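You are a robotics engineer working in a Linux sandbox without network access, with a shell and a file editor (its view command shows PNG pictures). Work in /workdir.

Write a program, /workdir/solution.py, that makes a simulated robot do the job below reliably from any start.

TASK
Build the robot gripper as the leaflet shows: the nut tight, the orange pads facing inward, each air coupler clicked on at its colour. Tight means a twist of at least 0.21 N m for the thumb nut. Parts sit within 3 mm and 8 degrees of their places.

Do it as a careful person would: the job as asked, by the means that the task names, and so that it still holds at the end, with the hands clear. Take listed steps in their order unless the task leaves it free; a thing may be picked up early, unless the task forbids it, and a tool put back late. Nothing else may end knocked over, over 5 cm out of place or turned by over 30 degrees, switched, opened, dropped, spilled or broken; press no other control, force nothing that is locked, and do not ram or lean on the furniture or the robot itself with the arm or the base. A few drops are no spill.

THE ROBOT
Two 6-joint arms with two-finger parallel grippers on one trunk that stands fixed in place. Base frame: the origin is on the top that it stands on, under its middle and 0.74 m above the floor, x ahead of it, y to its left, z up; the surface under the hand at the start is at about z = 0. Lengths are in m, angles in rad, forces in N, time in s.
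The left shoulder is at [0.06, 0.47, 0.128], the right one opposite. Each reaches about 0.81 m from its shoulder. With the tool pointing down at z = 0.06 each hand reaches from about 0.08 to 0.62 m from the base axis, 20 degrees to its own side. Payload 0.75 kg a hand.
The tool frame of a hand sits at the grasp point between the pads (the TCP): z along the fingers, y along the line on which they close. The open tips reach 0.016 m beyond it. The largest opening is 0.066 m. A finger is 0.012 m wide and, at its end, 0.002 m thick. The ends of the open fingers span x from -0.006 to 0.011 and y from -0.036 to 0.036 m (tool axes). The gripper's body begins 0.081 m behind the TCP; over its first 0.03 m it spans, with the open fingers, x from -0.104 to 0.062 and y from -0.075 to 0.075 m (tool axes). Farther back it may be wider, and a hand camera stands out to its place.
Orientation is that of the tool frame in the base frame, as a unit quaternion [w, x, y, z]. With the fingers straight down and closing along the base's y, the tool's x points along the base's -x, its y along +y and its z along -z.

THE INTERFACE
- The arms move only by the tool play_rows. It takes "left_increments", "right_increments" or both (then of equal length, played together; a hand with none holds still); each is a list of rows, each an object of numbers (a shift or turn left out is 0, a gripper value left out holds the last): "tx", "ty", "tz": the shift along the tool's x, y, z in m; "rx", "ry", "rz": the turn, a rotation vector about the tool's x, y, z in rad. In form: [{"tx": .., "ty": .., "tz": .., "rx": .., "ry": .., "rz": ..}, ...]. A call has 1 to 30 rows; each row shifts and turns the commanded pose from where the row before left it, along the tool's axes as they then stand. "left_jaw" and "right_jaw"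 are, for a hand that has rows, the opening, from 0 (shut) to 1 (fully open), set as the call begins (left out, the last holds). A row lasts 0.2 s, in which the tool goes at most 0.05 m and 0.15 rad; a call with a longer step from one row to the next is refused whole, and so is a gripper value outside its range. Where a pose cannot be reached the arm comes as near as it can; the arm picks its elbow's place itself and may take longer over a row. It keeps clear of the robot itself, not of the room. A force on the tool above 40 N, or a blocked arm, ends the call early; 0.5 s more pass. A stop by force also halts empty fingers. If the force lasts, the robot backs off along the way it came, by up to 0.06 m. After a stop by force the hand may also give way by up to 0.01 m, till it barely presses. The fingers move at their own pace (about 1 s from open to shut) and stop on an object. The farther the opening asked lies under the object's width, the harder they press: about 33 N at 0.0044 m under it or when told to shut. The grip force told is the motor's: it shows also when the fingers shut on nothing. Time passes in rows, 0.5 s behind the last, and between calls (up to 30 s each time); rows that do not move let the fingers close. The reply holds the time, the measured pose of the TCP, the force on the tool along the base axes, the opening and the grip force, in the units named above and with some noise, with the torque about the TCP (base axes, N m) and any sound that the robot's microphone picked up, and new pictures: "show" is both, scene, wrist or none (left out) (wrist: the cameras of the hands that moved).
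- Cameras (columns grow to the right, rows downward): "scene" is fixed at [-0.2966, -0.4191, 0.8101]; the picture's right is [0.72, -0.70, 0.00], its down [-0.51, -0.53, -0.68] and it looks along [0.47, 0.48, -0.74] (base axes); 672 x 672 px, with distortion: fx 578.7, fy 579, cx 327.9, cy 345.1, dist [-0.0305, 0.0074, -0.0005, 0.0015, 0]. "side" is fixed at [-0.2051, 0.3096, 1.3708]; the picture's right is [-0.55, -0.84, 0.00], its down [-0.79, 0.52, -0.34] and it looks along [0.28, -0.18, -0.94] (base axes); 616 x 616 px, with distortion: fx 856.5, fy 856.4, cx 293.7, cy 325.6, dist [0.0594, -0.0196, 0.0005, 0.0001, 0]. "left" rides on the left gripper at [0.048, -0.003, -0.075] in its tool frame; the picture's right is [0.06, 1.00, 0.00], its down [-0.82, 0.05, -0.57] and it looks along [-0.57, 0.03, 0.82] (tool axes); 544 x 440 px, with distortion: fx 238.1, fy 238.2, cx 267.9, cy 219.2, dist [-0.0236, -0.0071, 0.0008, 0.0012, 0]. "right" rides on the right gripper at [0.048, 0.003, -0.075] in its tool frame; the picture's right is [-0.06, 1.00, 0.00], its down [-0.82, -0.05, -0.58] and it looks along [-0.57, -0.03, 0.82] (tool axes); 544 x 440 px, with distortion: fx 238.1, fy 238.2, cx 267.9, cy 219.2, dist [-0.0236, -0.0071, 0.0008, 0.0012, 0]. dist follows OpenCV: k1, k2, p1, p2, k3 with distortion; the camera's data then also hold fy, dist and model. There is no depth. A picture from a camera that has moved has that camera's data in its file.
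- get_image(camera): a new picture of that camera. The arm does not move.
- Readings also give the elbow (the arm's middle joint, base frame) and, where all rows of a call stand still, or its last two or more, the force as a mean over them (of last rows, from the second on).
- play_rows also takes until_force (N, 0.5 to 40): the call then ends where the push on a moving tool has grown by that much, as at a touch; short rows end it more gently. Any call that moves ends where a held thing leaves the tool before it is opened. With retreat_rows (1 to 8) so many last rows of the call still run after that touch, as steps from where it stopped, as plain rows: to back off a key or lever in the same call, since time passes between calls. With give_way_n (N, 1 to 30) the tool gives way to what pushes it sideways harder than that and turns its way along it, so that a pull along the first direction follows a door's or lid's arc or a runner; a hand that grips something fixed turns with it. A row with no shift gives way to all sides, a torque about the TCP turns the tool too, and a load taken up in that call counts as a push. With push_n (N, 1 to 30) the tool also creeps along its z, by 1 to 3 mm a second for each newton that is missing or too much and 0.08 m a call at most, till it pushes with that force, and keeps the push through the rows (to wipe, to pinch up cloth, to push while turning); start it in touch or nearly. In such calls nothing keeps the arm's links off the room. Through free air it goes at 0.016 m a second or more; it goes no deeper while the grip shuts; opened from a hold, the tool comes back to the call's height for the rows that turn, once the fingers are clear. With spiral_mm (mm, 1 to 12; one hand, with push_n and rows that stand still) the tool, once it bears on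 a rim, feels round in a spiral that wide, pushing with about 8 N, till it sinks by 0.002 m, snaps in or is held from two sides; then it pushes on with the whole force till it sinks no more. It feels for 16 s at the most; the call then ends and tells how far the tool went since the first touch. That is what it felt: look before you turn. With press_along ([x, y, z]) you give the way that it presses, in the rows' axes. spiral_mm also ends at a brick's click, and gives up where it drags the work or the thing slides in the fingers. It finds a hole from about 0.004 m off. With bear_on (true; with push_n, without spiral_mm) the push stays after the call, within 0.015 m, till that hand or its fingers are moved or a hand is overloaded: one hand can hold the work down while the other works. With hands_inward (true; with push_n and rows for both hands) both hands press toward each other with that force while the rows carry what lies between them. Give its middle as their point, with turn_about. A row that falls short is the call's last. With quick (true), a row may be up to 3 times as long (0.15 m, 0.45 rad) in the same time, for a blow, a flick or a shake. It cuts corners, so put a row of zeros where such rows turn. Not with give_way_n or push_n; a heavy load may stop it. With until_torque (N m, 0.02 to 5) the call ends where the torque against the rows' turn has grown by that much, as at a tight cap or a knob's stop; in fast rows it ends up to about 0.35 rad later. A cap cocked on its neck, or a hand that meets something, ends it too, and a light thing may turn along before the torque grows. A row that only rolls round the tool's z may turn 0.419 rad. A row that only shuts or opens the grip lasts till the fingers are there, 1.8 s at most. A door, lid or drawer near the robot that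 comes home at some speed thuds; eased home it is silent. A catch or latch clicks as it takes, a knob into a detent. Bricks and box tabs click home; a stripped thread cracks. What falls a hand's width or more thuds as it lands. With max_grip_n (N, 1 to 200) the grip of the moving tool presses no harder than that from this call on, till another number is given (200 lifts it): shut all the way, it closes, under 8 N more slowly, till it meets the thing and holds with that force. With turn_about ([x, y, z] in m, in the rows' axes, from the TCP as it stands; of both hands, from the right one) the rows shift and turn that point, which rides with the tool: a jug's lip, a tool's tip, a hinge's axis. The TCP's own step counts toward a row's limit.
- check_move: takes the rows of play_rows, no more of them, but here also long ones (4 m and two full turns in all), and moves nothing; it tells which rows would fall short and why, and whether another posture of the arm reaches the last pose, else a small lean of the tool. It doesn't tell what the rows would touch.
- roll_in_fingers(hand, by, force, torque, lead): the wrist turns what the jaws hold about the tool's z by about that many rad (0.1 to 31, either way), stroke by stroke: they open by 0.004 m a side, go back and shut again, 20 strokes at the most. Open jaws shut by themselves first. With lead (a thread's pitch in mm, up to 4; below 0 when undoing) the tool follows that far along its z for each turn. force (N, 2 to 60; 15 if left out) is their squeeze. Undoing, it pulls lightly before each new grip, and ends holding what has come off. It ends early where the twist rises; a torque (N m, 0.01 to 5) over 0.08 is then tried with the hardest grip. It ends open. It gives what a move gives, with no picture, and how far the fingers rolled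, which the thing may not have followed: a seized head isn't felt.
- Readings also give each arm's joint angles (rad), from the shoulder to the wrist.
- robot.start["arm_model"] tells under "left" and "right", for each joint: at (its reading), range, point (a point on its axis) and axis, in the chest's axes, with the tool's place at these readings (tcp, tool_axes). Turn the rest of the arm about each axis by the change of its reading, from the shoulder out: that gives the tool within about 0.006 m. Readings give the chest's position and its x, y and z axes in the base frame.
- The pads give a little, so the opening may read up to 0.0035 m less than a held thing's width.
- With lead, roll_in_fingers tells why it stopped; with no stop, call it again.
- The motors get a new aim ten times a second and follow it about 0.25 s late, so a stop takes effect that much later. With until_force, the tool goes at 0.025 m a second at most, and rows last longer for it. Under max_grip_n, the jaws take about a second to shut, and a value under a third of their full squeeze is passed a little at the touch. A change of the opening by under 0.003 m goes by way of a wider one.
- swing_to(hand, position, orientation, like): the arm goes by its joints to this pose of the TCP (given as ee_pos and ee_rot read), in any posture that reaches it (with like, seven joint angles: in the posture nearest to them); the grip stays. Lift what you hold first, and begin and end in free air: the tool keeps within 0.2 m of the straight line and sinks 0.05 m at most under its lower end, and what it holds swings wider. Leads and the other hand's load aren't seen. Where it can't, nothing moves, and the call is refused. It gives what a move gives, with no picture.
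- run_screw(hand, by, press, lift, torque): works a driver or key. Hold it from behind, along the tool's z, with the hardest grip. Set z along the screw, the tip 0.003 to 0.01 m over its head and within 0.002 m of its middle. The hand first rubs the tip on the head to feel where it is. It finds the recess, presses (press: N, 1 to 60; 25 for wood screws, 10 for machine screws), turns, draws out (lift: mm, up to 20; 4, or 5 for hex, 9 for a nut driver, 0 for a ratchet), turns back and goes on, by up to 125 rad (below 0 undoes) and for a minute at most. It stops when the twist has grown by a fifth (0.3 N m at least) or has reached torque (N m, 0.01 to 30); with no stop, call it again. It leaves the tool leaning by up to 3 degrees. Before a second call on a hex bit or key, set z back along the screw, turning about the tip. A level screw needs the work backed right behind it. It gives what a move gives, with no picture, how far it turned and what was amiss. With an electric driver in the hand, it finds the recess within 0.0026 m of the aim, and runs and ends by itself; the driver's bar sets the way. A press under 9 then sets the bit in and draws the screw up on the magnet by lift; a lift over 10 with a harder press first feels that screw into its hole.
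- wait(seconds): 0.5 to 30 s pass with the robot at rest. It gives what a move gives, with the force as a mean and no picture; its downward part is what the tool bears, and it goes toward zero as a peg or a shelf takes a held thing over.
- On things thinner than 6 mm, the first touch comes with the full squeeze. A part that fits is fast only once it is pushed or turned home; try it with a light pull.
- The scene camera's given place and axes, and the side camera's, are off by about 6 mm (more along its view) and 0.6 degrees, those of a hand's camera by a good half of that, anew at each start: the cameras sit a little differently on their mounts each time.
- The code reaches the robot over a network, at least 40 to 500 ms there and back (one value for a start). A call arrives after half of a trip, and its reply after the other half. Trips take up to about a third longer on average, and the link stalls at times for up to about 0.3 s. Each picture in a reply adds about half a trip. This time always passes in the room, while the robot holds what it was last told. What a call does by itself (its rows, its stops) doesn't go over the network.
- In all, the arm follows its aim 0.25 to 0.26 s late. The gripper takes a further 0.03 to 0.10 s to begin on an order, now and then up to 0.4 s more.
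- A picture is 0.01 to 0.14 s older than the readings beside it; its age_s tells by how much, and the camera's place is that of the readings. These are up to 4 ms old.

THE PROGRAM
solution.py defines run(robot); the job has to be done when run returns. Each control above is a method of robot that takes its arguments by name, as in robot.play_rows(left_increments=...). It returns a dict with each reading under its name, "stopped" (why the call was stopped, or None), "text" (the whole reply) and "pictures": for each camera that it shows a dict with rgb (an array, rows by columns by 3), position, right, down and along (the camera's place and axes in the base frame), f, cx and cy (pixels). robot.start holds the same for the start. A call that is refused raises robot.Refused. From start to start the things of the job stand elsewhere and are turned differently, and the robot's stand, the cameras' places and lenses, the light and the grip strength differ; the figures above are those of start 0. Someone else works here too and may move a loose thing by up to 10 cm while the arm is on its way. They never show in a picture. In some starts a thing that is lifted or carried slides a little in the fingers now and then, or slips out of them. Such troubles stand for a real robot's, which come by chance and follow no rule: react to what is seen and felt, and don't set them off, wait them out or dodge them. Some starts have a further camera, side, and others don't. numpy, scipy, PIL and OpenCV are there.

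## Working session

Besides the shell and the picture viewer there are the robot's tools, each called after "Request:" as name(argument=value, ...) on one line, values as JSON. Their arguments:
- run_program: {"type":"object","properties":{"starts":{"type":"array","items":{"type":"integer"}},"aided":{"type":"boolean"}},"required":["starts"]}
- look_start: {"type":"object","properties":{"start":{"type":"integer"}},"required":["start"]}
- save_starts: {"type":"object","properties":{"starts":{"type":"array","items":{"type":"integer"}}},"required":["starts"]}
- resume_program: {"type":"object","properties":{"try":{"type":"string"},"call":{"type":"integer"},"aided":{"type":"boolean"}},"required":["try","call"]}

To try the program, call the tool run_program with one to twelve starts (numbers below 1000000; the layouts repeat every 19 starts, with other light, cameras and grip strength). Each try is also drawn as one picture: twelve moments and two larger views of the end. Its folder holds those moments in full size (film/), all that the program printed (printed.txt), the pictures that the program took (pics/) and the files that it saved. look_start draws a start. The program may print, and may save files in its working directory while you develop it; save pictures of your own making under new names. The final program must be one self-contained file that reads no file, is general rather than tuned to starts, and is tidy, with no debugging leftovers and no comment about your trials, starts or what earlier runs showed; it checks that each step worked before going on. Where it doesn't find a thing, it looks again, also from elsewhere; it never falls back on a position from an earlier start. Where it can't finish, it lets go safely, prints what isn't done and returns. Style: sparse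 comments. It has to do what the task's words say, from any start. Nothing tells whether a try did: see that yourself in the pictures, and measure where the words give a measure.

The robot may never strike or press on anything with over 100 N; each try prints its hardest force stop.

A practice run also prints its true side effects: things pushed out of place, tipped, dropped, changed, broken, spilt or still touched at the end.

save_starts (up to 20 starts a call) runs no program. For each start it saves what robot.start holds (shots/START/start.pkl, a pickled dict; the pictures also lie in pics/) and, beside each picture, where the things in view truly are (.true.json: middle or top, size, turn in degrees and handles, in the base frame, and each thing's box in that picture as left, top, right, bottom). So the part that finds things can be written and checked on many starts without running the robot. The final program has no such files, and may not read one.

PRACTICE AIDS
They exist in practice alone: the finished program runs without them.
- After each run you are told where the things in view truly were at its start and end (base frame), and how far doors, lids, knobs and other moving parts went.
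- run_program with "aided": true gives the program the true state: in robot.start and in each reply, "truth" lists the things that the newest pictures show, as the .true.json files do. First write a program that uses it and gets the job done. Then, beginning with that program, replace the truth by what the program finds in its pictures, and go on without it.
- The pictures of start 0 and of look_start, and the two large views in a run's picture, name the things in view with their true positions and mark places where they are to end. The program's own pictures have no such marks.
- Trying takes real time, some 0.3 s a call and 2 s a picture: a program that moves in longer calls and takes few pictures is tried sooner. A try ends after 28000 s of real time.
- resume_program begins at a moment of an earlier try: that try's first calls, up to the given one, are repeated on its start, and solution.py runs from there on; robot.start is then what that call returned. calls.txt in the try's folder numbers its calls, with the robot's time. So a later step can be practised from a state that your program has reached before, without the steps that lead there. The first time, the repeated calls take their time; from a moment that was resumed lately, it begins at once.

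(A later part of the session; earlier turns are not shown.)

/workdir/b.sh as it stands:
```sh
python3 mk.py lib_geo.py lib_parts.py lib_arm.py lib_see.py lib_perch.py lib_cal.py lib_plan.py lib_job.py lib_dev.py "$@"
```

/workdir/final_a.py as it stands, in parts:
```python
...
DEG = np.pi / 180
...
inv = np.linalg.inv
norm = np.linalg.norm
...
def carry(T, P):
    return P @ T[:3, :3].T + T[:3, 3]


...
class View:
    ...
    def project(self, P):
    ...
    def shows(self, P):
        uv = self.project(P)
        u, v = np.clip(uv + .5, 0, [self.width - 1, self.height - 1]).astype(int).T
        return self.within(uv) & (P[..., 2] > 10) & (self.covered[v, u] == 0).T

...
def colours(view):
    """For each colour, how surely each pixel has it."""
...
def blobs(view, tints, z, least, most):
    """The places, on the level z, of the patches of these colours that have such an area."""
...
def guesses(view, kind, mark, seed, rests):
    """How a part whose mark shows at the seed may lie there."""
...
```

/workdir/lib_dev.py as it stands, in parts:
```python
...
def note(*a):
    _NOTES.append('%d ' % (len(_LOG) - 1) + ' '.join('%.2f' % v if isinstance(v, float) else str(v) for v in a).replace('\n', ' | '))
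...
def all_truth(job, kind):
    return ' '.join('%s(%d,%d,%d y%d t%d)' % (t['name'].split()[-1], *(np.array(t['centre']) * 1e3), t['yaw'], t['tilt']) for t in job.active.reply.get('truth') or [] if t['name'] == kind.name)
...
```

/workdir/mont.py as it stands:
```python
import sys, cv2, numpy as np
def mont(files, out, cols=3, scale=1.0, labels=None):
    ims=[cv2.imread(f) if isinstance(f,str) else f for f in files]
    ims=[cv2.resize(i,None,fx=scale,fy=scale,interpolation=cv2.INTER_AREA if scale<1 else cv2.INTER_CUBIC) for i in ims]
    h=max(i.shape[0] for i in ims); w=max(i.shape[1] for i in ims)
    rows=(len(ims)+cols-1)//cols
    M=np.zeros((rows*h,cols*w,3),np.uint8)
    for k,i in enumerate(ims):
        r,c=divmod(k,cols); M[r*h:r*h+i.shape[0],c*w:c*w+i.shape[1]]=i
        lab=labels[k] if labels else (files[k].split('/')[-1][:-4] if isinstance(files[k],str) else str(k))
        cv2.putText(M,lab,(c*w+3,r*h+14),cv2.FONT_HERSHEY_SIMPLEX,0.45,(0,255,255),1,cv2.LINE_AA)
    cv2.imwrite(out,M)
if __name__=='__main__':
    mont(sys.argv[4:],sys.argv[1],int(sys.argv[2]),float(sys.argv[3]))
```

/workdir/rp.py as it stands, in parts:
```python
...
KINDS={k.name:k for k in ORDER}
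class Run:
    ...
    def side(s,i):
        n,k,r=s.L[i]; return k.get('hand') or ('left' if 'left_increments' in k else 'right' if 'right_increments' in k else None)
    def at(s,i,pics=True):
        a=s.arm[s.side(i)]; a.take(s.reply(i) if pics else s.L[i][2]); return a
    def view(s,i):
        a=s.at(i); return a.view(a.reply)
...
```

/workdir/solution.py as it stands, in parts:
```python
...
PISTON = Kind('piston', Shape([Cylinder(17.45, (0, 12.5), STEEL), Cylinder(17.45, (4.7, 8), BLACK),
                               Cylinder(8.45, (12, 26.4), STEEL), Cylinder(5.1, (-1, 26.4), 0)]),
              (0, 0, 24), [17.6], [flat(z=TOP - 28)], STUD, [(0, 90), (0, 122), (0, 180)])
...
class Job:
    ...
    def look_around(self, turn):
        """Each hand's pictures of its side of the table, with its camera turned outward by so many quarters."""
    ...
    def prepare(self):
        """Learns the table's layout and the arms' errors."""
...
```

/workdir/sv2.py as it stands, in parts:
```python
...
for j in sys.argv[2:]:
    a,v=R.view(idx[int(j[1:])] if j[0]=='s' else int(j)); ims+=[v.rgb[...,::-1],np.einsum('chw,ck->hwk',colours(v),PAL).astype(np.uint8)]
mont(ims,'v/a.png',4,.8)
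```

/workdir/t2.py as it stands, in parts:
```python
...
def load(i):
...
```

```bash
cd /workdir; cat x_drop.py x_nut.py; cat > x_look.py <<'E'
from lib_dev import *
def _work(self):
    self.prepare()
    for arm, reply in self.look_around(0): pass
    note('TRUTH', all_truth(self, PISTON))
Job.work = _work
E
sh b.sh x_look.py; tail -8 solution.py; cat lib_geo.py
```

```text
class DropJob(Job):
    drops, left = (), 0
    def insert(self, seat):
        index = len(self.scene.fitted)
        if index not in self.drops: return Job.insert(self, seat)
        self.drops.remove(index)
        rng, arm, kind = self.rng, self.active, self.load.kind
        T = self.over(seat, self.scene.top() + rng.uniform(14, 40))
        d = (arm.tool - T)[:3, 3] * [1, 1, 0]; d /= norm(d)
        self.travel(arm, pose(d * rng.choice([rng.uniform(0, 5), rng.uniform(0, 40), rng.uniform(0, 40)])) @ T)
        s = arm.tool[:3, :3].T @ d * -rng.uniform(0, 6) / 1e3; w = rng.normal(0, .05, 2)
        arm.play([dict(tx=s[0], ty=s[1], tz=s[2], rx=w[0], ry=w[1])] * 2 + [{}], self.load.width + 8)
        arm.synced = False
        arm.play([{}] * 5, show='scene')
        note('DROP', kind.name, arm.tool[:3, 3], self.scene.body[:2, 3], arm.reply.get('heard'), all_truth(self, kind))
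        self.load = None
        raise Trouble('dropped')
def run(robot):
    robot = Logged(robot)
    try:
        job = DropJob(robot); rng = job.rng = np.random.default_rng(int(abs(sum(robot.start['left_joint angles'])) * 1e4) + int(robot.start['pictures']['left']['rgb'].sum()))
        job.drops = list(rng.permutation(13)[:4]); last = max(job.drops); note('DROPS', job.drops)
        try:
            job.prepare()
            for i, kind in enumerate(ORDER[:last + 1]):
                job.persist(kind, job.fit_one)
                if kind is NUT: job.persist(kind, job.tighten)
            note('ALL RECOVERED')
        except Trouble as t: note('GAVE UP', t); print('gave up', t)
        job.finish()
    except Exception:
        note(_tb.format_exc()); print(_tb.format_exc()[-600:])
    robot.save()
def run(robot):
    L=_pk.load(open('/workdir/runs/010_start4/log.pkl','rb'))
    S=dict(L[0][2]); S['pictures']={k:dict(p,rgb=cv2.imdecode(p['rgb'],1)) for k,p in S['pictures'].items()}
    now=robot.start
    robot=Logged(robot); robot.start=S
    try:
        arms=[Arm(robot,h) for h in ('left','right')]
        z=np.array(eval([n for n in open('/workdir/runs/010_start4/notes.txt') if ' CAL ' in n][0].split(' CAL ')[1]))
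        Calibration(arms,np.eye(4)).adopt(z)
        arm=arms[0]; arm.take(now); arm.aim=arm.q.copy()
        nut=Part(NUT,None); pad=UP*(TIP-4); target=carry(arm.tool,pad)
        def roll(angle,pace,**o):
            n=int(abs(angle)/pace)+1
            arm.play([{'rz':angle/n}]*n,**o); arm.aim[5]-=angle
        def st(tag):
            r=arm.reply
            note(tag,'q6 %.3f lag %.3f'%(arm.q[5],arm.q[5]-arm.aim[5]),'tq',r['left_torque'],carry(arm.tool,pad)-target,arm.force,arm.opening,r['left_grip_force'],r['stopped'],r.get('heard'),truth_of(r,nut,None))
        arm.relax()
        for k in range(10):
            arm.grip(36)
            if not arm.synced: arm.swing(arm.q)
            roll(arm.q[5]-2.85,.41)
            arm.line_up(pad,target,0,.4); arm.relax(); st('ready')
            arm.grip(0); st('grip')
            arm.dip(pad,2)
            roll(5.7,.2,until_torque=.12,show='wrist'); st('rolled')
            target[2]-=(2.85-arm.q[5])*1.5/2/np.pi
            if arm.reply['stopped']:
                arm.aim[5]=arm.q[5]
                for j in range(14):
                    roll(.04,.02,show='wrist' if j%2 else 'none'); st('  step')
                break
    except Exception:
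        note(_tb.format_exc()); print(_tb.format_exc()[-600:])
    robot.save()
    robot.save()

def _work(self):
    self.prepare()
    for arm, reply in self.look_around(0): pass
    note('TRUTH', all_truth(self, PISTON))
Job.work = _work

import cv2
import numpy as np
from scipy.spatial.transform import Rotation

# Lengths are in mm and angles in rad, except where the robot is addressed.
DEG = np.pi / 180
UP = np.array([0., 0., 1.])
DOWN = np.diag([-1., 1., -1.])
inv = np.linalg.inv
norm = np.linalg.norm


class Trouble(Exception):
    """A step didn't go as planned."""


def proper(R):
    return Rotation.from_matrix(R).as_matrix()


def rot(v):
    return cv2.Rodrigues(np.array(v, float))[0]


def rotvec(R):
    return Rotation.from_matrix(R).as_rotvec()


def pose(p=(0, 0, 0), R=None):
    T = np.eye(4)
    T[:3, 3] = p
    if R is not None:
        T[:3, :3] = R
    return T


def flat(x=0., y=0., yaw=0., z=0.):
    return pose((x, y, z), rot(UP * yaw))


def twist(x):
    return pose(x[:3], rot(x[3:6]))


def untwist(T):
    return np.r_[T[:3, 3], rotvec(T[:3, :3])]


def about(point, x):
    return pose(point) @ twist(x) @ pose(-np.array(point, float))


def raised(T, height):
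    return pose(UP * height) @ T


def carry(T, P):
    return P @ T[:3, :3].T + T[:3, 3]


def yaw_of(T):
    return np.arctan2(T[1, 0], T[0, 0])


def wrap(a):
    return (a + np.pi) % (2 * np.pi) - np.pi


class Box:
    def __init__(self, x, y, z, colour, yaw=0.):
        self.lo, self.hi = np.array([x, y, z], float).T
        self.colour, self.R = colour, rot(UP * yaw)

    def depth(self, P):
        Q = P @ self.R
        return np.minimum(Q - self.lo, self.hi + UP * (0 if self.colour else 20) - Q).min(-1)

    def edges(self, step):
        out = []
        for i, t in enumerate(np.eye(3)):
            j, k = (i + 1) % 3, (i + 2) % 3
            n = max(2, int((self.hi[i] - self.lo[i]) / step))
            along = np.linspace(self.lo[i], self.hi[i], n + 2)[1:-1]
            for u in (self.lo[j], self.hi[j]):
                for v in (self.lo[k], self.hi[k]):
                    p = np.zeros((n, 3))
                    p[:, i], p[:, j], p[:, k] = along, u, v
                    out.append(np.stack([p, p * 0 + t, p * 0 + np.eye(3)[j]], 1) @ self.R.T)
        return np.concatenate(out)


class Cylinder:
    def __init__(self, r, z, colour, at=(0., 0.), taper=0.):
        self.r, self.z, self.colour, self.at, self.taper = r, z, colour, np.array(at[:2], float), taper

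    def radius(self, z):
        return self.r - self.taper * (z - self.z[0]) / (self.z[1] - self.z[0])

    def depth(self, P):
        z, top = P[..., 2], self.z[1] + (0 if self.colour else 20)
        radial = self.radius(z) - np.hypot(P[..., 0] - self.at[0], P[..., 1] - self.at[1])
        return np.minimum(radial, np.minimum(z - self.z[0], top - z))

    def edges(self, step):
        n = max(16, int(2 * np.pi * self.r / step))
        a = (np.arange(n) + .5) * 2 * np.pi / n
        out = np.stack([np.cos(a), np.sin(a), 0 * a], 1)
        return np.concatenate([np.stack([out * self.radius(z) + np.r_[self.at, z], np.cross(UP, out), out], 1)
                               for z in self.z])

    def outline(self, eye, step):
        d = eye[:2] - self.at
        if norm(d) < 1.5 * self.r:
            return np.zeros((0, 3, 3))
        n = max(2, int((self.z[1] - self.z[0]) / step / 2))
        rows = []
        for side in (-1, 1):
            a = np.arctan2(d[1], d[0]) + side * np.arccos(self.r / norm(d))
            out = np.array([np.cos(a), np.sin(a), 0])
            rows += [[out * self.radius(z) + np.r_[self.at, z], UP, out] for z in np.linspace(*self.z, n + 2)[1:-1]]
        return np.array(rows)


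class Shape:
    """Solids laid over one another in order; one of colour 0 is a hollow, open at the top."""

    def __init__(self, solids, step=1.3):
        self.solids, self.step = solids, step
        E = np.concatenate([s.edges(step) for s in solids])
        a, b = 0.05 * E[:, 2], 0.05 * np.cross(E[:, 1], E[:, 2])
        near = np.stack([self.colour(E[:, 0] + i * a + j * b) for i in (-1, 1) for j in (-1, 1)], 1)
        filled = (near > 0).sum(1)
        two_tone = (filled == 2) & (near.sum(1) != 2 * near.max(1))
        E = E[(filled == 1) | two_tone]
        self.corners = E[np.unique(E[:, :2].reshape(-1, 6).round(2), axis=0, return_index=True)[1]]
        self.radius = norm(E[:, 0, :2], axis=1).max()
        self.height = E[:, 0, 2].max()
        r = np.arange(-self.radius, self.radius + 1, 0.75 * step)
        P = np.stack(np.meshgrid(r, r, np.arange(0.3, self.height, 0.75 * step)), -1).reshape(-1, 3)
        depth = self.depth(P)
        self.skin = P[(depth > 0) & (depth < step)]
        self.tints = self.colour(self.skin)
        self.outward = self.normals(self.skin)

    def normals(self, P):
        slope = np.stack([self.depth(P - e) - self.depth(P + e) for e in np.eye(3) * .6], 1)
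        return slope / (norm(slope, axis=1, keepdims=True) + 1e-9)

    def colour(self, P):
        c = np.zeros(P.shape[:-1], int)
        for s in self.solids:
            c[s.depth(P) > 0] = s.colour
        return c

    def depth(self, P):
        d = np.full(P.shape[:-1], -1e3)
        for s in self.solids:
            d = np.maximum(d, s.depth(P)) if s.colour else np.minimum(d, -s.depth(P))
        return d

    def edges(self, eye):
        out = [self.corners]
        for s in self.solids:
            if isinstance(s, Cylinder) and s.colour and s.z[1] - s.z[0] > 4:
                E = s.outline(eye, self.step)
                out.append(E[(self.depth(E[:, 0] + 0.1 * E[:, 2]) < 0) & (self.depth(E[:, 0] - 0.1 * E[:, 2]) > 0)])
        return np.concatenate(out)


SIGHT = np.cumsum(np.linspace(0.5, 3.0, 48))


def hidden(P, eye, blockers):
    """Which points P have a blocker (pose, shape, margin) between them and the eye."""
    d = eye - P
    length = norm(d, axis=1, keepdims=True)
    Q = P[:, None] + np.minimum(SIGHT, length)[..., None] * (d / length)[:, None]
    out = np.zeros(len(P), bool)
    for T, shape, margin in blockers:
        L = carry(inv(T), Q)
        close = (np.hypot(L[..., 0], L[..., 1]) < shape.radius + 3) & (L[..., 2] < shape.height + 3)
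        hit = np.zeros(close.shape, bool)
        hit[close] = shape.depth(L[close]) > -margin
        out |= hit.any(1)
    return out


class View:
    def __init__(self, pic):
        self.height, self.width = pic['rgb'].shape[:2]
        self.K = np.array([[pic['f'], 0, pic['cx']], [0, pic.get('fy', pic['f']), pic['cy']], [0, 0, 1.]])
        self.dist = np.array(pic.get('dist', np.zeros(5)), float)
        axes = np.stack([pic['right'], pic['down'], pic['along']], 1)
        self.T = pose(np.array(pic['position']) * 1e3, proper(axes))
        self.covered = np.zeros((self.height, self.width), np.uint8)
        self.img = cv2.GaussianBlur(pic['rgb'].astype(np.float32), (0, 0), 0.7)

    def project(self, P):
        z = np.maximum(P[..., 2], 1.)
        x, y = P[..., 0] / z, P[..., 1] / z
        k1, k2, p1, p2, k3 = self.dist
        r2 = np.minimum(x * x + y * y, 3.)
        g = 1 + r2 * (k1 + r2 * (k2 + r2 * k3))
        u = x * g + 2 * p1 * x * y + p2 * (r2 + 2 * x * x)
        v = y * g + p1 * (r2 + 2 * y * y) + 2 * p2 * x * y
        return np.stack([u, v], -1) * self.K.diagonal()[:2] + self.K[:2, 2]

    def rays(self, uv):
        n = cv2.undistortPoints(np.array(uv, float).reshape(-1, 1, 2), self.K, self.dist).reshape(-1, 2)
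        return np.c_[n, np.ones(len(n))]

    def within(self, uv, border=3):
        return ((uv > border) & (uv < np.array([self.width, self.height]) - 1 - border)).all(-1)

    def sample(self, uv, img=None):
        uv = np.clip(uv, -1e3, 1e4).astype(np.float32)
        return cv2.remap(self.img if img is None else img, uv[..., 0], uv[..., 1], cv2.INTER_LINEAR,
                         borderMode=cv2.BORDER_REPLICATE)

    def shows(self, P):
        uv = self.project(P)
        u, v = np.clip(uv + .5, 0, [self.width - 1, self.height - 1]).astype(int).T
        return self.within(uv) & (P[..., 2] > 10) & (self.covered[v, u] == 0).T

    def cover(self, P):
        """Masks out what points, given in the camera's frame, hide."""
        mask = np.zeros_like(self.covered)
        cv2.fillConvexPoly(mask, cv2.convexHull(self.project(P).round().astype(np.int32)), 1)
        self.covered |= cv2.dilate(mask, np.ones((5, 5), np.uint8))

    def normals(self, T, E):
        uv = self.project(carry(T, E[:, 0]))
        t = self.project(carry(T, E[:, 0] + 0.1 * E[:, 1])) - uv
        t /= norm(t, axis=1, keepdims=True) + 1e-9
        return uv, t, np.c_[t[:, 1], -t[:, 0]]

    def snap(self, T, E, reach):
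        """For each model edge point, the nearby picture edge: place, normal and weight."""
        uv, t, n = self.normals(T, E)
        d = np.arange(-reach - 1, reach + 1.01, 0.5)
        grid = uv[:, None] + d[None, :, None] * n[:, None]
        profile = sum(self.sample(grid + k * t[:, None]) for k in (-1.3, 0, 1.3)) / 3
        g, d = norm(profile[:, 2:] - profile[:, :-2], axis=2), d[1:-1]
        peak = (g[:, 1:-1] >= g[:, 2:]) & (g[:, 1:-1] > g[:, :-2])
        worth = np.where(peak, np.sqrt(g[:, 1:-1]) * np.exp(-(d[1:-1] / reach) ** 2 * 0.7), 0)
        i, k = worth.argmax(1) + 1, np.arange(len(E))
        a, b, c = g[k, i - 1], g[k, i], g[k, i + 1]
        shift = d[i] + 0.25 * np.clip((a - c) / np.minimum(a - 2 * b + c, -1e-6), -1, 1)
        good = (worth.max(1) > 0) & self.within(uv)
        return uv + shift[:, None] * n, n, np.where(good, b * b / (b * b + 64), 0)


COARSE = (20, 14, 9, 6, 4, 2.5, 2)
MEDIUM = COARSE[2:]


def prior(*sigmas):
    return np.diag(1 / np.array(sigmas, float) ** 2)


def fit(view, place, shape, x, information, reaches, blockers=(), edges=None):
    """Fits parameters x of place(x), a shape's pose in the camera, to the picture's edges.

    information: inverse covariance of the prior, which lies at x = 0.
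    Returns x, the picture's own information on it, and the share of edges that were met.
    """
    x = np.array(x, float)
    seen, share, E = np.zeros((len(x), len(x))), 0., None
    for count, reach in enumerate(reaches):
        T = place(x)
        if count % 2 == 0:
            E = visible(view, T, shape, blockers) if edges is None else edges
        if len(E) < 8:
            return x, seen * 0, 0.
        target, n, weight = view.snap(T, E, reach)

        def miss(v):
            return ((view.project(carry(place(v), E[:, 0])) - target) * n).sum(1)

        scale = max(0.45, 0.22 * reach)
        J = np.stack([(miss(x + 1e-5 * e) - miss(x)) / 1e-5 for e in np.eye(len(x))], 1)
        for _ in range(5):
            r = miss(x)
            w = weight / (1 + (r / scale) ** 2) / (2 * scale) ** 2
            seen = (J.T * w) @ J
            x = x - np.linalg.solve(seen + information, (J.T * w) @ r + information @ x)
        share = float(np.mean(weight * np.exp(-miss(x) ** 2 / 2)))
    return x, seen, share


def visible(view, T, shape, blockers):
    eye = inv(T)[:3, 3]
    E = shape.edges(eye)
    P = carry(T, E[:, 0])
    keep = view.shows(P)
    E, P = E[keep], P[keep]
    return E[~hidden(P, np.zeros(3), [(T, shape, -0.12)] + list(blockers))]
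```

Request:
resume_program(try="017_start44", call=96, aided=true)

```text
start 44: the program ran to its end; ended at 173 s after 0 calls; force stops 0; side effects: none; picture: runs/018_start44/film.png
truly, at the start (base frame, m): gripper body middle [0.311, 0.03, 0.038], turned 97.0 degrees; piston middle [0.173, 0.151, 0.014], turned 171.0 degrees; bronze ring middle [0.132, 0.065, 0.007], turned -153.0 degrees; jaw slide middle [0.438, 0.367, 0.013], turned 104.0 degrees; gripper finger middle [0.253, -0.274, 0.026], turned -178.0 degrees; jaw slide middle [0.417, 0.059, 0.013], turned -178.0 degrees; gripper finger middle [0.341, -0.098, 0.026], turned -10.0 degrees; jaw slide middle [0.199, -0.089, 0.013], turned 125.0 degrees; gripper finger middle [0.114, -0.257, 0.026], turned 55.0 degrees; round cover middle [0.313, 0.238, 0.005], turned 6.0 degrees; jaw sensor middle [0.399, -0.186, 0.021], turned 133.0 degrees; thumb nut middle [0.378, 0.318, 0.009], turned -105.0 degrees; blue air coupler middle [0.194, -0.263, 0.014], turned 93.0 degrees; red air coupler middle [0.309, -0.254, 0.014], turned -135.0 degrees; gripper leaflet middle [0.595, -0.01, 0.133], turned -81.0 degrees
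truly, at the end (base frame, m): gripper body middle [0.311, 0.03, 0.038], turned 97.0 degrees; piston middle [0.201, 0.116, 0.014], turned -90.0 degrees; bronze ring middle [0.132, 0.065, 0.007], turned -153.0 degrees; gripper finger middle [0.253, -0.274, 0.026], turned -178.0 degrees; jaw slide middle [0.417, 0.059, 0.013], turned -178.0 degrees; gripper finger middle [0.341, -0.098, 0.026], turned -10.0 degrees; jaw slide middle [0.199, -0.089, 0.013], turned 125.0 degrees; gripper finger middle [0.114, -0.257, 0.026], turned 55.0 degrees; round cover middle [0.313, 0.238, 0.005], turned 6.0 degrees; jaw sensor middle [0.399, -0.186, 0.021], turned 133.0 degrees; thumb nut middle [0.378, 0.318, 0.009], turned -105.0 degrees; blue air coupler middle [0.194, -0.263, 0.014], turned 93.0 degrees; red air coupler middle [0.309, -0.254, 0.014], turned -135.0 degrees
Traceback (most recent call last):
  File "solution.py", line 1942, in run
    job = Job(robot)
  File "solution.py", line 1383, in __init__
    self.arms = [Arm(robot, side, self.sounds) for side in ('left', 'right')]
                 ~~~^^^^^^^^^^^^^^^^^^^^^^^^^^
  File "solution.py", line 466, in __init__
    self.mount = self.nominal_mount = inv(self.fk(self.q)) @ View(start['pictures'][side]).T
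                                                                  ~~~~~~~~~~~~~~~~~^^^^^^
KeyError: 'left'

real s 0
```

```bash
cd /workdir; cat > x_look.py <<'E'
from lib_dev import *
def _work(self):
    self.prepare()
    for arm, reply in self.look_around(0): pass
    note('TRUTH', all_truth(self, PISTON))
Job.work = _work
_run = run
def run(robot):
    class R:
        start = dict(robot.start, pictures={s: robot.get_image(camera=s)['pictures'][s] for s in ('left', 'right')})
        def __getattr__(s, n): return getattr(robot, n)
    _run(R())
E
sh b.sh x_look.py; cat lib_arm.py
```

```text
from lib_geo import *
JOINTS = [0, 1, 3, 4, 5, 6]
TIP = 15.5
FULL_OPENING = 66.
STRAIGHT = .36  # the elbow's reading with the arm stretched out
FOLDED = 2.68  # beyond this bend of the elbow, the hand comes up against its own arm's base
SLACK = np.array([5, 5, 7, 15, 15, 40]) * 1e-4
# Outline of one finger as the hand's camera sees it: tool x, depth behind the pad, tool z.
FINGER_OUTLINE = np.array([[[8.7, 2.24, 14.5], [13.6, 13.3, -10.5]],
                           [[-1., 0., TIP], [7., 0., TIP]],
                           [[-2., .13, 13.5], [-16.4, 4.15, -25.5]]])


def both_fingers(P, opening):
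    return [P * [1, s, 1] + [0, s * opening / 2, 0] for s in (-1, 1)]


def finger_edges(opening):
    rows = []
    for lines in both_fingers(FINGER_OUTLINE, opening):
        for (a, b), n in zip(lines, (14, 8, 20)):
            rows += [[p, (b - a) / norm(b - a), UP] for p in np.linspace(a, b, n)]
    return np.array(rows)


def hand_points(opening):
    """Points on the fingers' surface, and on the rest of the hand, in the tool frame."""
    wedge = [[x, t, TIP - d] for d in (0, 4, 8, 13, 19, 26, 34, 42)
             for x in np.linspace(-2.5 - .37 * d, 8.5 + .2 * d, 4) for t in (.1 * d, 2 + .44 * d)]
    root = [[x, t, z] for x in (-28, -5, 18) for t in (5, 25, 42) for z in (-35, -60)]
    housing = [[x, y, z] for x in (-110, -70, 35, 68) for y in (-28, 28) for z in (-75, -135)]
    housing += [[x, y, z] for x in (-35, 35) for y in (-78, 78) for z in (-78, -115)]
    housing += [[x, y, -210] for x in (-45, 45) for y in (-45, 45)]
    return (np.concatenate(both_fingers(np.array(wedge), opening)),
            np.concatenate(both_fingers(np.array(root, float), opening) + [housing]))


class Arm:
    """One arm. Its poses are true ones: the joint readings plus calibrated offsets."""

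    def __init__(self, robot, side, sounds):
        self.robot, self.side, self.sounds = robot, side, sounds
        start = robot.start
        model = start['arm_model'][side]
        chest = pose(np.array(start['chest position']) * 1e3, proper(np.array(start['chest axes']).T))
        self.zero, self.limits = np.array(model['at'])[JOINTS], np.array(model['range'])[JOINTS]
        axes = np.array(model['axis'])[JOINTS] @ chest[:3, :3].T
        self.axes = axes / norm(axes, axis=1, keepdims=True)
        self.points = carry(chest, np.array(model['point'])[JOINTS] * 1e3)
        self.rest = chest @ pose(np.array(model['tcp']) * 1e3, proper(np.array(model['tool_axes']).T))
        self.shoulder, self.sense = self.points[1], np.sign(self.axes[5] @ self.rest[:3, 2])
        self.wrist = carry(inv(self.rest), self.points[4])
        self.span = norm(self.points[2] - self.shoulder) + norm(self.points[4] - self.points[2])
        self.offsets, self.bias, self.lead = np.zeros(6), np.zeros(6), np.full(6, 0.9)
        self.take(start)
        self.aim, self.synced = self.q.copy(), False
        self.mount = self.nominal_mount = inv(self.fk(self.q)) @ View(start['pictures'][side]).T

    def chain(self, q):
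        T, axes, points = np.eye(4), [], []
        for a, p, turn in zip(self.axes, self.points, q - self.zero):
            axes.append(T[:3, :3] @ a)
            points.append(carry(T, p))
            R = rot(a * turn)
            T = T @ pose(p - R @ p, R)
        return T @ self.rest, np.array(axes), np.array(points)

    def fk(self, q):
        return self.chain(q)[0]

    def jacobian(self, q):
        T, axes, points = self.chain(q)
        return T, np.c_[np.cross(axes, T[:3, 3] - points), axes].T

    def stretch(self, T):
        return norm(carry(T, self.wrist) - self.shoulder) / self.span

    def solve(self, T, near=None):
        """Joint readings at which the tool truly stands at T, or None."""
        if self.stretch(T) > 0.997:
            return None
        if near is None:
            q = np.array([0., 0.3, 1.3, 0., 1.6, 0.])
            here, there = self.chain(q)[2][4] - self.shoulder, carry(T, self.wrist) - self.shoulder
            q[0] = self.axes[0, 2] * wrap(np.arctan2(there[1], there[0]) - np.arctan2(here[1], here[0]))
            q[5] = self.sense * yaw_of(inv(self.fk(q)) @ T)
        else:
            q = near + self.offsets
        weight = np.r_[[2e-3] * 3, 1, 1, 1]
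        for _ in range(30):
            F, J = self.jacobian(q)
            miss = weight * np.r_[T[:3, 3] - F[:3, 3], rotvec(T[:3, :3] @ F[:3, :3].T)]
            if np.abs(miss).max() < 2e-5:
                q = q - self.offsets
                q[5] = wrap(q[5]) if near is None else q[5]
                return q if self.room(q) > 0.02 else None
            J = J * weight[:, None]
            step = np.linalg.solve(J.T @ J + 1e-6 * np.eye(6), J.T @ miss)
            q = q + step * min(1, 0.4 / np.abs(step).max())
        return None

    def room(self, q):
        return np.minimum(q - self.limits[:, 0], self.limits[:, 1] - q).min()

    def softness(self, q):
        """How far each joint sags from its aim, and how far its friction holds it back."""
        T, axes, points = self.chain(q)
        load = np.zeros(3)
        for centre, weight in ((points[2], 5.9e-3), (points[4], 8.8e-3), (carry(T, UP * -110), 8.8e-3)):
            load -= np.cross(axes[:3], centre - points[:3])[:, 2] * weight
        sag = np.array([0, 2.14 * load[1], 1.77 * load[2], 0, 0, 0])
        friction = np.array([5.5, 1.5 + 1.25 * abs(load[1]), 9.5, 2.5, 2.5, 6.5])
        return sag * 1e-3, friction * 1e-3

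    def readings(self, reply):
        q = np.array(reply[self.side + '_joint angles'])[JOINTS]
        T, J = self.jacobian(q)
        return q + np.linalg.pinv(J[:3]) @ (np.array(reply[self.side + '_ee_pos']) * 1e3 - T[:3, 3])

    def take(self, reply):
        self.reply, self.q, self.opening = reply, self.readings(reply), reply[self.side + '_width'] * 1e3

    @property
    def tool(self):
        return self.fk(self.q + self.offsets)

    def aim_for(self, q, way):
        """The aim that brings joints moving that way to q; those of way 0 are left slack there."""
        sag, friction = self.softness(q)
        return q - sag + friction * (self.bias + way * self.lead)

    def learn(self, start, way):
        miss = (self.aim - self.aim_for(self.q, way)) / self.softness(self.q)[1]
        miss = 0.1 * np.clip(miss, -1, 1) * ((self.q - start) * way > 2e-3)
        self.bias, self.lead = np.clip(self.bias + miss, -.6, .6), np.clip(self.lead + miss * way, .4, 1.8)

    def call(self, control, **arguments):
        try:
            self.take(getattr(self.robot, control)(**arguments))
        except self.robot.Refused as refusal:
            raise Trouble(f'{control} was refused: {refusal}')
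        self.synced = self.synced and not self.reply['stopped'] and not any('out of reach' in key for key in self.reply)
        self.sounds.append(self.reply.get('heard') or '')

    def swing(self, q):
        """Goes by the joints to the readings q. A shoulder that overshoots ends no lower than that."""
        start, way = self.q, np.sign(q - self.q) * (np.abs(q - self.q) > SLACK)
        aim = self.aim_for(q, np.r_[way[0], -way.any().astype(int), way[2:]])
        T = self.fk(aim)
        x, y, z, w = Rotation.from_matrix(T[:3, :3]).as_quat().tolist()
        try:
            self.call('swing_to', hand=self.side, position=(T[:3, 3] / 1e3).tolist(), orientation=[w, x, y, z],
                      like=np.insert(aim, 2, 0.).tolist())
        except Trouble:
            if np.abs(q - start).max() < 0.5:
                raise
            note('swing split')
            self.swing((start + q) / 2)
            return self.swing(q)
        self.aim, self.synced = aim, not self.reply['stopped'] and np.abs(self.q - q).max() < .2
        if not self.synced:
            raise Trouble('the arm did not get there')
        self.learn(start, way)

    def play(self, rows, opening=None, **options):
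        options[self.side + '_increments'] = rows
        if opening is not None:
            options[self.side + '_jaw'] = float(np.clip(opening / FULL_OPENING, 0, 1))
        self.call('play_rows', **options)

    def glide(self, path, touching=False, **options):
        """Moves through joint readings."""
        if not self.synced:
            self.swing(self.q)
        start, anchor, aim, way, rows = self.q, self.q, self.aim, np.zeros(6), []
        for q in path:
            moving = np.abs(q - anchor) > SLACK
            way, anchor = np.where(moving, np.sign(q - anchor), way), np.where(moving, q, anchor)
            before, aim = self.fk(aim), self.aim_for(q, way)
            step = untwist(inv(before) @ self.fk(aim)) / [1e3, 1e3, 1e3, 1, 1, 1]
            rows.append(dict(zip(('tx', 'ty', 'tz', 'rx', 'ry', 'rz'), step.tolist())))
        self.play(rows + [{}], **options)
        self.aim = aim
        if not touching:
            if not self.synced:
                raise Trouble('the arm was stopped')
            self.learn(start, way)

    def line(self, T, pace=15., **options):
        """Moves straight to T, by at most pace mm a row."""
        here, path = self.tool, [self.q]
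        shift, turn = T[:3, 3] - here[:3, 3], rotvec(here[:3, :3].T @ T[:3, :3])
        n = int(min(28, max(norm(shift) / pace, norm(turn) / 0.08) + 1))
        for u in np.arange(1, n + 1) / n:
            path.append(self.solve(pose(here[:3, 3] + u * shift, here[:3, :3] @ rot(u * turn)), path[-1]))
            if path[-1] is None:
                raise Trouble('out of reach')
        self.glide(path[1:], **options)

    def levers(self, point):
        """Where a point of the tool is, and how base, shoulder and elbow move it."""
        T, axes, points = self.chain(self.q + self.offsets)
        p = carry(T, point)
        return p, np.cross(axes[:3], p - points[:3]).T

    def line_up(self, point, target, above, tolerance):
        """Brings a point of the tool to where the shoulder alone would lower it on the target."""
        for count in range(12):
            p, J = self.levers(point)
            if count > 2 and norm((target - p)[:2]) > 8:
                raise Trouble('the hand is held back')
            step = np.linalg.solve(J, target - p)
            step *= np.abs(step) * norm(J[:2], axis=0) > tolerance * (1 + count / 12)
            rise = target[2] + above - p[2] - J[2, 2] * step[2]
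            step[1] = rise / J[2, 1] if abs(rise) > 1 else 0
            if not step.any():
                break
            self.glide([self.q + np.r_[step, 0, 0, 0]])

    def dip(self, point, depth):
        step = np.array([0, -depth / self.levers(point)[1][2, 1], 0, 0, 0, 0])
        self.glide([self.q + u * step for u in np.linspace(.2, 1, 5)], touching=True)

    def relax(self):
        self.glide([self.q], touching=True)

    def roll(self, angle, pace, **options):
        rows = int(abs(angle) / pace) + 1
        self.play([{'rz': angle / rows}] * rows, **options)
        self.aim = self.aim + np.r_[0, 0, 0, 0, 0, self.sense * angle]

    def rolled(self):
        return self.sense * self.q[5]

    def roll_torque(self):
        return abs(self.tool[:3, 2] @ self.reply[self.side + '_torque'])

    def feel(self):
        """Presses down and feels round for the way in."""
        self.relax()
        self.play([{}] * 3, push_n=10, spiral_mm=3, press_along=(-self.tool[2, :3]).tolist())
        note('   felt', self.reply['text'].split('\n')[-1][-150:], self.reply['stopped'])
        self.synced = False

    def grip(self, opening, **options):
        self.play([{}], opening, **options)

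    def look(self):
        if self.side not in self.reply.get('pictures', {}):
            self.play([{}], show='wrist')
        return self.view(self.reply)

    def view(self, reply):
        """The hand's picture in a reply, with its true pose and the fingers masked out."""
        view = View(reply['pictures'][self.side])
        view.T = self.fk(self.readings(reply) + self.offsets) @ self.mount
        outline = np.array([[8.7, 0, TIP], [8.7, 2.2, TIP], [17.6, 22, -30], [19, 70, -32], [-30, 90, -62],
                            [-31, 8, -64], [-16.4, 4.1, -25.5], [-1.7, 0, TIP]])
        for corners in both_fingers(outline, reply[self.side + '_width'] * 1e3):
            P = carry(inv(self.mount), corners)
            uv = P[:, :2] / P[:, 2:] * view.K.diagonal()[:2] + view.K[:2, 2]
            cv2.fillPoly(view.covered, [uv.round().astype(np.int32)], 1)
        view.covered = cv2.dilate(view.covered, np.ones((7, 7), np.uint8))
        return view
```

Request:
resume_program(try="017_start44", call=96, aided=true)

```text
start 44: the program ran to its end; ended at 348 s after 102 calls; force stops 0; side effects: none; picture: runs/019_start44/film.png
truly, at the start (base frame, m): gripper body middle [0.311, 0.03, 0.038], turned 97.0 degrees; piston middle [0.173, 0.151, 0.014], turned 171.0 degrees; bronze ring middle [0.132, 0.065, 0.007], turned -153.0 degrees; jaw slide middle [0.438, 0.367, 0.013], turned 104.0 degrees; gripper finger middle [0.253, -0.274, 0.026], turned -178.0 degrees; jaw slide middle [0.417, 0.059, 0.013], turned -178.0 degrees; gripper finger middle [0.341, -0.098, 0.026], turned -10.0 degrees; jaw slide middle [0.199, -0.089, 0.013], turned 125.0 degrees; gripper finger middle [0.114, -0.257, 0.026], turned 55.0 degrees;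 round cover middle [0.313, 0.238, 0.005], turned 6.0 degrees; jaw sensor middle [0.399, -0.186, 0.021], turned 133.0 degrees; thumb nut middle [0.378, 0.318, 0.009], turned -105.0 degrees; blue air coupler middle [0.194, -0.263, 0.014], turned 93.0 degrees; red air coupler middle [0.309, -0.254, 0.014], turned -135.0 degrees; gripper leaflet middle [0.595, -0.01, 0.133], turned -81.0 degrees
truly, at the end (base frame, m): gripper body middle [0.311, 0.03, 0.038], turned 97.0 degrees; piston middle [0.201, 0.116, 0.014], turned -90.0 degrees; bronze ring middle [0.132, 0.065, 0.007], turned -153.0 degrees; jaw slide middle [0.438, 0.367, 0.013], turned 104.0 degrees; gripper finger middle [0.253, -0.274, 0.026], turned -178.0 degrees; jaw slide middle [0.417, 0.059, 0.013], turned -178.0 degrees; gripper finger middle [0.341, -0.098, 0.026], turned -10.0 degrees; jaw slide middle [0.199, -0.089, 0.013], turned 125.0 degrees; gripper finger middle [0.114, -0.257, 0.026], turned 55.0 degrees; round cover middle [0.313, 0.238, 0.005], turned 6.0 degrees; jaw sensor middle [0.399, -0.186, 0.021], turned 133.0 degrees; thumb nut middle [0.378, 0.318, 0.009], turned -105.0 degrees; blue air coupler middle [0.194, -0.263, 0.014], turned 93.0 degrees; red air coupler middle [0.309, -0.254, 0.014], turned -135.0 degrees; parts bin middle [0.635, -0.47, 0.063], turned -90.0 degrees
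real s 244
```

```bash
cd /workdir; grep -v SURVEY runs/019_start44/notes.txt | cut -c1-400; cat > w18.py <<'E'
from rp import *
from mont import mont
R=Run(sys.argv[1]); k=KINDS[sys.argv[2]]
idx=[int(n.split()[0]) for n in R.notes if ' SURVEY ' in n][-16:]
t=[t for i in idx for t in R.L[i][2]['truth'] if t['name']==k.name][0]; print(t)
c=np.array(t['centre'])*1e3; ims=[]
for i in idx:
    v=R.view(i); P=carry(inv(v.T),c[None])
    if not v.shows(P)[0]: continue
    u,w=v.project(P)[0].astype(int); pad=lambda a:cv2.copyMakeBorder(a,40,40,40,40,0)[w+10:w+70,u+10:u+70]
    col=colours(v); pal=np.array([[90,130,170],[200,200,200],[0,220,220],[30,100,200],[255,0,0],[0,0,255],[0,140,255],[90,0,90]])
    m=np.einsum('chw,ck->hwk',col[:8],pal).astype(np.uint8)
    ims.append(np.vstack([pad(R.reply(i)['pictures'][R.side(i)]['rgb'][...,::-1].copy()),pad(m)]))
    seeds=blobs(v,k.marks[0].tints,k.marks[0].at[2],.2*k.marks[0].area,2.5*k.marks[0].area+200)
    seeds=[s for s in seeds if norm(s-c)<45]
    print(i,int(norm(P)),len(seeds),[(int(np.arccos(p.T[2,2].clip(-1,1))/DEG),int(norm(p.middle-c)),round(p.score,2)) for s in seeds for p in guesses(v,k,k.marks[0],s,k.rests)])
mont(ims,'v/a.png',len(ims),3.5)
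E
python3 w18.py 019_start44 piston
```

```text
37 BODY 0.80 [332.26  36.2   -5.01   8.3 ]
39 sight right 0.22 [-2.38  0.83 -6.34] [-4.    0.01 -6.76]
39 sight right 0.84 [ 0.02 -0.01 -0.01] [0.06 0.07 0.03]
41 sight right 0.83 [ 0.13  1.05 -0.  ] [ 0.56  0.33 -0.02]
43 sight right 0.84 [-0.88  1.34  1.32] [-0.53 -0.3   0.03]
46 sight right 0.86 [-0.99  0.08 -1.2 ] [ 0.2  -0.04  0.09]
48 sight right 0.77 [0.73 0.41 0.65] [0.04 0.5  0.08]
50 sight right 0.80 [0.16 0.27 0.3 ] [0.03 0.09 0.08]
53 sight left 0.81 [-6.17  0.85 -5.91] [ 0.55 -0.54  1.61]
55 sight left 0.81 [ 0.17  1.26 -1.1 ] [ 0.81 -0.07  0.19]
57 sight left 0.87 [ 0.6  -1.09  1.12] [-0.66 -0.27 -0.15]
59 sight left 0.82 [-0.43 -0.55 -0.05] [-0.29  0.49 -0.39]
61 sight left 0.83 [ 0.35  0.49 -0.55] [-0.04  0.14  0.02]
63 sight left 0.82 [-0.09 -0.24 -0.14] [-0.17 -0.25  0.01]
63 CAL [-0.5046, -0.0057, -0.0496, 1.0661, -0.1698, -1.2426, 0.3348, -0.0224, -2.2541, -0.0157, -0.0905, 0.241, 0.5881, 0.437, -0.2815, -1.6262, -0.4978, -0.1533, 0.489, -0.1596, 0.3761, -0.2168, 0.1772, -0.7654, -0.4519, -0.1256, -0.1083]
63 calibrated 12 0.60 [313.56  28.42]
63 STOCK 16 12 sensor(400,-187)2.01 cover(315,238)1.91 slide(201,-89)1.87 ring(134,62)1.81 red(312,-253)1.73 blue(198,-263)1.72 slide(416,57)1.71 finger(258,-275)1.70 slide(439,369)1.69 finger(117,-258)1.67 nut(380,318)1.63 finger(341,-98)1.62 piston(202,118,t122)1.19
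98 TRUTH piston(201,116,14 y-90 t123)
{'name': 'piston', 'centre': [0.201, 0.116, 0.014], 'size': [0.036, 0.036, 0.027], 'yaw': -90.0, 'tilt': 123, 'foot_top_z': [-0.012, 0.04]}
66 386 1 [(0, 6, 1.14), (90, 5, 0.85), (89, 5, 0.86), (179, 8, 1.16)]
68 345 0 []
70 315 0 []
80 380 1 [(0, 5, 1.23), (90, 3, 0.99), (89, 5, 1.06), (122, 4, 1.28), (122, 3, 1.24), (179, 8, 1.22)]
86 413 1 [(0, 10, 0.75), (89, 4, 1.02), (89, 6, 0.8), (89, 5, 0.83), (121, 5, 0.94), (179, 8, 0.71)]
88 391 1 [(0, 7, 0.75), (90, 5, 1.09), (89, 3, 0.89), (89, 3, 0.98), (122, 3, 1.02), (121, 2, 0.86), (179, 5, 0.81)]
```

View /workdir/v/a.png

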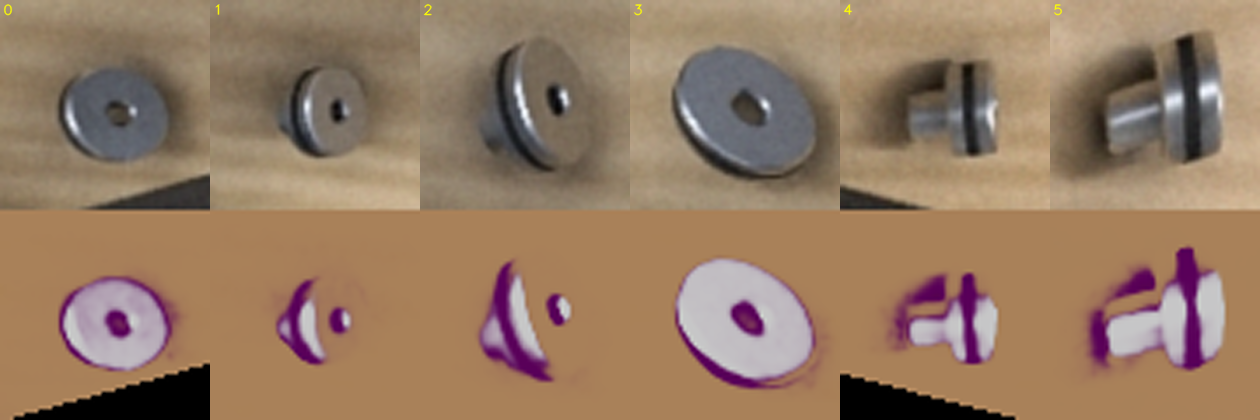

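```bash
cd /workdir; python3 - <<'E'
import json,glob,re
fs=sorted(glob.glob('runs/017_start44/pics/*_left.json')+glob.glob('runs/017_start44/pics/*_right.json'),key=lambda f:int(f.split('/')[-1].split('_')[0]))
print(' '.join('%s:%d,%d,%d'%(f.split('/')[-1][:-5],*[v*1e3 for v in json.load(open(f))['position']]) for f in fs if json.load(open(f))['position'][2]<.17 and int(f.split('/')[-1].split('_')[0])>88))
E
cat w3.py; ls runs | tr '\n' ' '; grep -h "piston([-0-9,]*,t" runs/*/notes.txt | grep -o "piston([-0-9,]*,t[0-9]*)[0-9.]*" | sort | uniq -c | sort -k2 | awk '{printf "%s ",$2}' | cut -c1-1500; nproc
```

```text
555_left:179,144,135 561_left:179,144,96
"""toppled parts at random places: moves needed"""
import sys; a=sys.argv[1:]; sys.argv=sys.argv[:1]
from t2 import *
import collections
rng=np.random.default_rng(int(a[0])); res=collections.defaultdict(list)
for n in range(int(a[1])):
    i=rng.integers(19); job,scene=load(i); job.scene=scene
    k=rng.integers(13); kind=ORDER[k]
    if not kind.rests[1:]: continue
    for other in ORDER[:k]:
        p=[p for p in scene.loose if p.kind is other][0]; scene.loose.remove(p); scene.fitted.append(Part(other,scene.missing(other)[0]))
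    ps=[p for p in scene.loose if p.kind is kind]
    old=ps[0]; scene.loose.remove(old); j=rng.integers(len(kind.rests[1:]))
    for _ in range(200):
        u=rng.uniform(); xy=scene.body[:2,3]+rot(UP*u*6.3)[:2,0]*rng.uniform(68,125)
        T=flat(*xy,rng.uniform(0,7))@kind.rests[1:][j]; P=carry(T,kind.shape.skin[::9])
        if all(s.depth(carry(inv(S),P)).max()<-1 for S,s in scene.solids()+scene.fixtures()): break
    part=Part(kind,T); out=''; t0=time.process_time()
    for m in range(5):
        scene.loose.append(part)
        plan=plan_fit(job.arms,scene,part) if part.upright else Plan()
        if plan.grasp: out+='F'; break
        plan=plan_shift(job.arms,scene,part); scene.loose.remove(part)
        if not plan.grasp: out+='X'; break
        part=Part(kind,plan.place); out+='%d%s%s,'%(round(np.arccos(plan.place[2,2].clip(-1,1))/DEG),'e'*(plan.grasp.handle.handicap>2),'c'*int(norm(plan.grasp.hold-plan.grasp.square().hold)>.01))
    gap=norm(xy-scene.body[:2,3])
    res[kind.name,round(np.arccos(kind.rests[1:][j][2,2].clip(-1,1))/DEG)].append(out+('(L%d %d,%d d%d)'%(i,*xy,gap) if 'F' not in out else '')+('[%ds]'%(time.process_time()-t0) if time.process_time()-t0>20 else ''))
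for k,v in sorted(res.items()): print(k,dict(collections.Counter(v)))
002_start3 003_start7 004_start7 005_start7 006_start1 007_start1 007_start2 008_start11 008_start13 008_start2 008_start4 009_start11 009_start3 010_start0 010_start1 010_start10 010_start11 010_start12 010_start15 010_start2 010_start4 010_start5 010_start6 010_start7 010_start8 011_start4 012_start14 012_start3 013_start1 013_start12 013_start13 013_start15 013_start16 013_start18 013_start2 013_start4 013_start5 013_start7 013_start8 013_start9 014_start19 014_start20 014_start21 014_start22 014_start23 014_start24 014_start25 014_start26 014_start27 014_start28 014_start29 014_start30 015_start31 015_start32 015_start33 015_start34 015_start35 015_start36 015_start37 015_start38 015_start39 015_start40 015_start41 015_start42 016_start0 016_start10 016_start12 016_start14 016_start17 016_start3 016_start5 016_start8 017_start43 017_start44 017_start45 017_start46 017_start47 017_start48 017_start49 017_start50 017_start51 017_start52 017_start53 017_start54 018_start44 019_start44 piston(202,118,t122)1.19 piston(300,110,t90)1.28 piston(301,110,t90)1.53 
2
```

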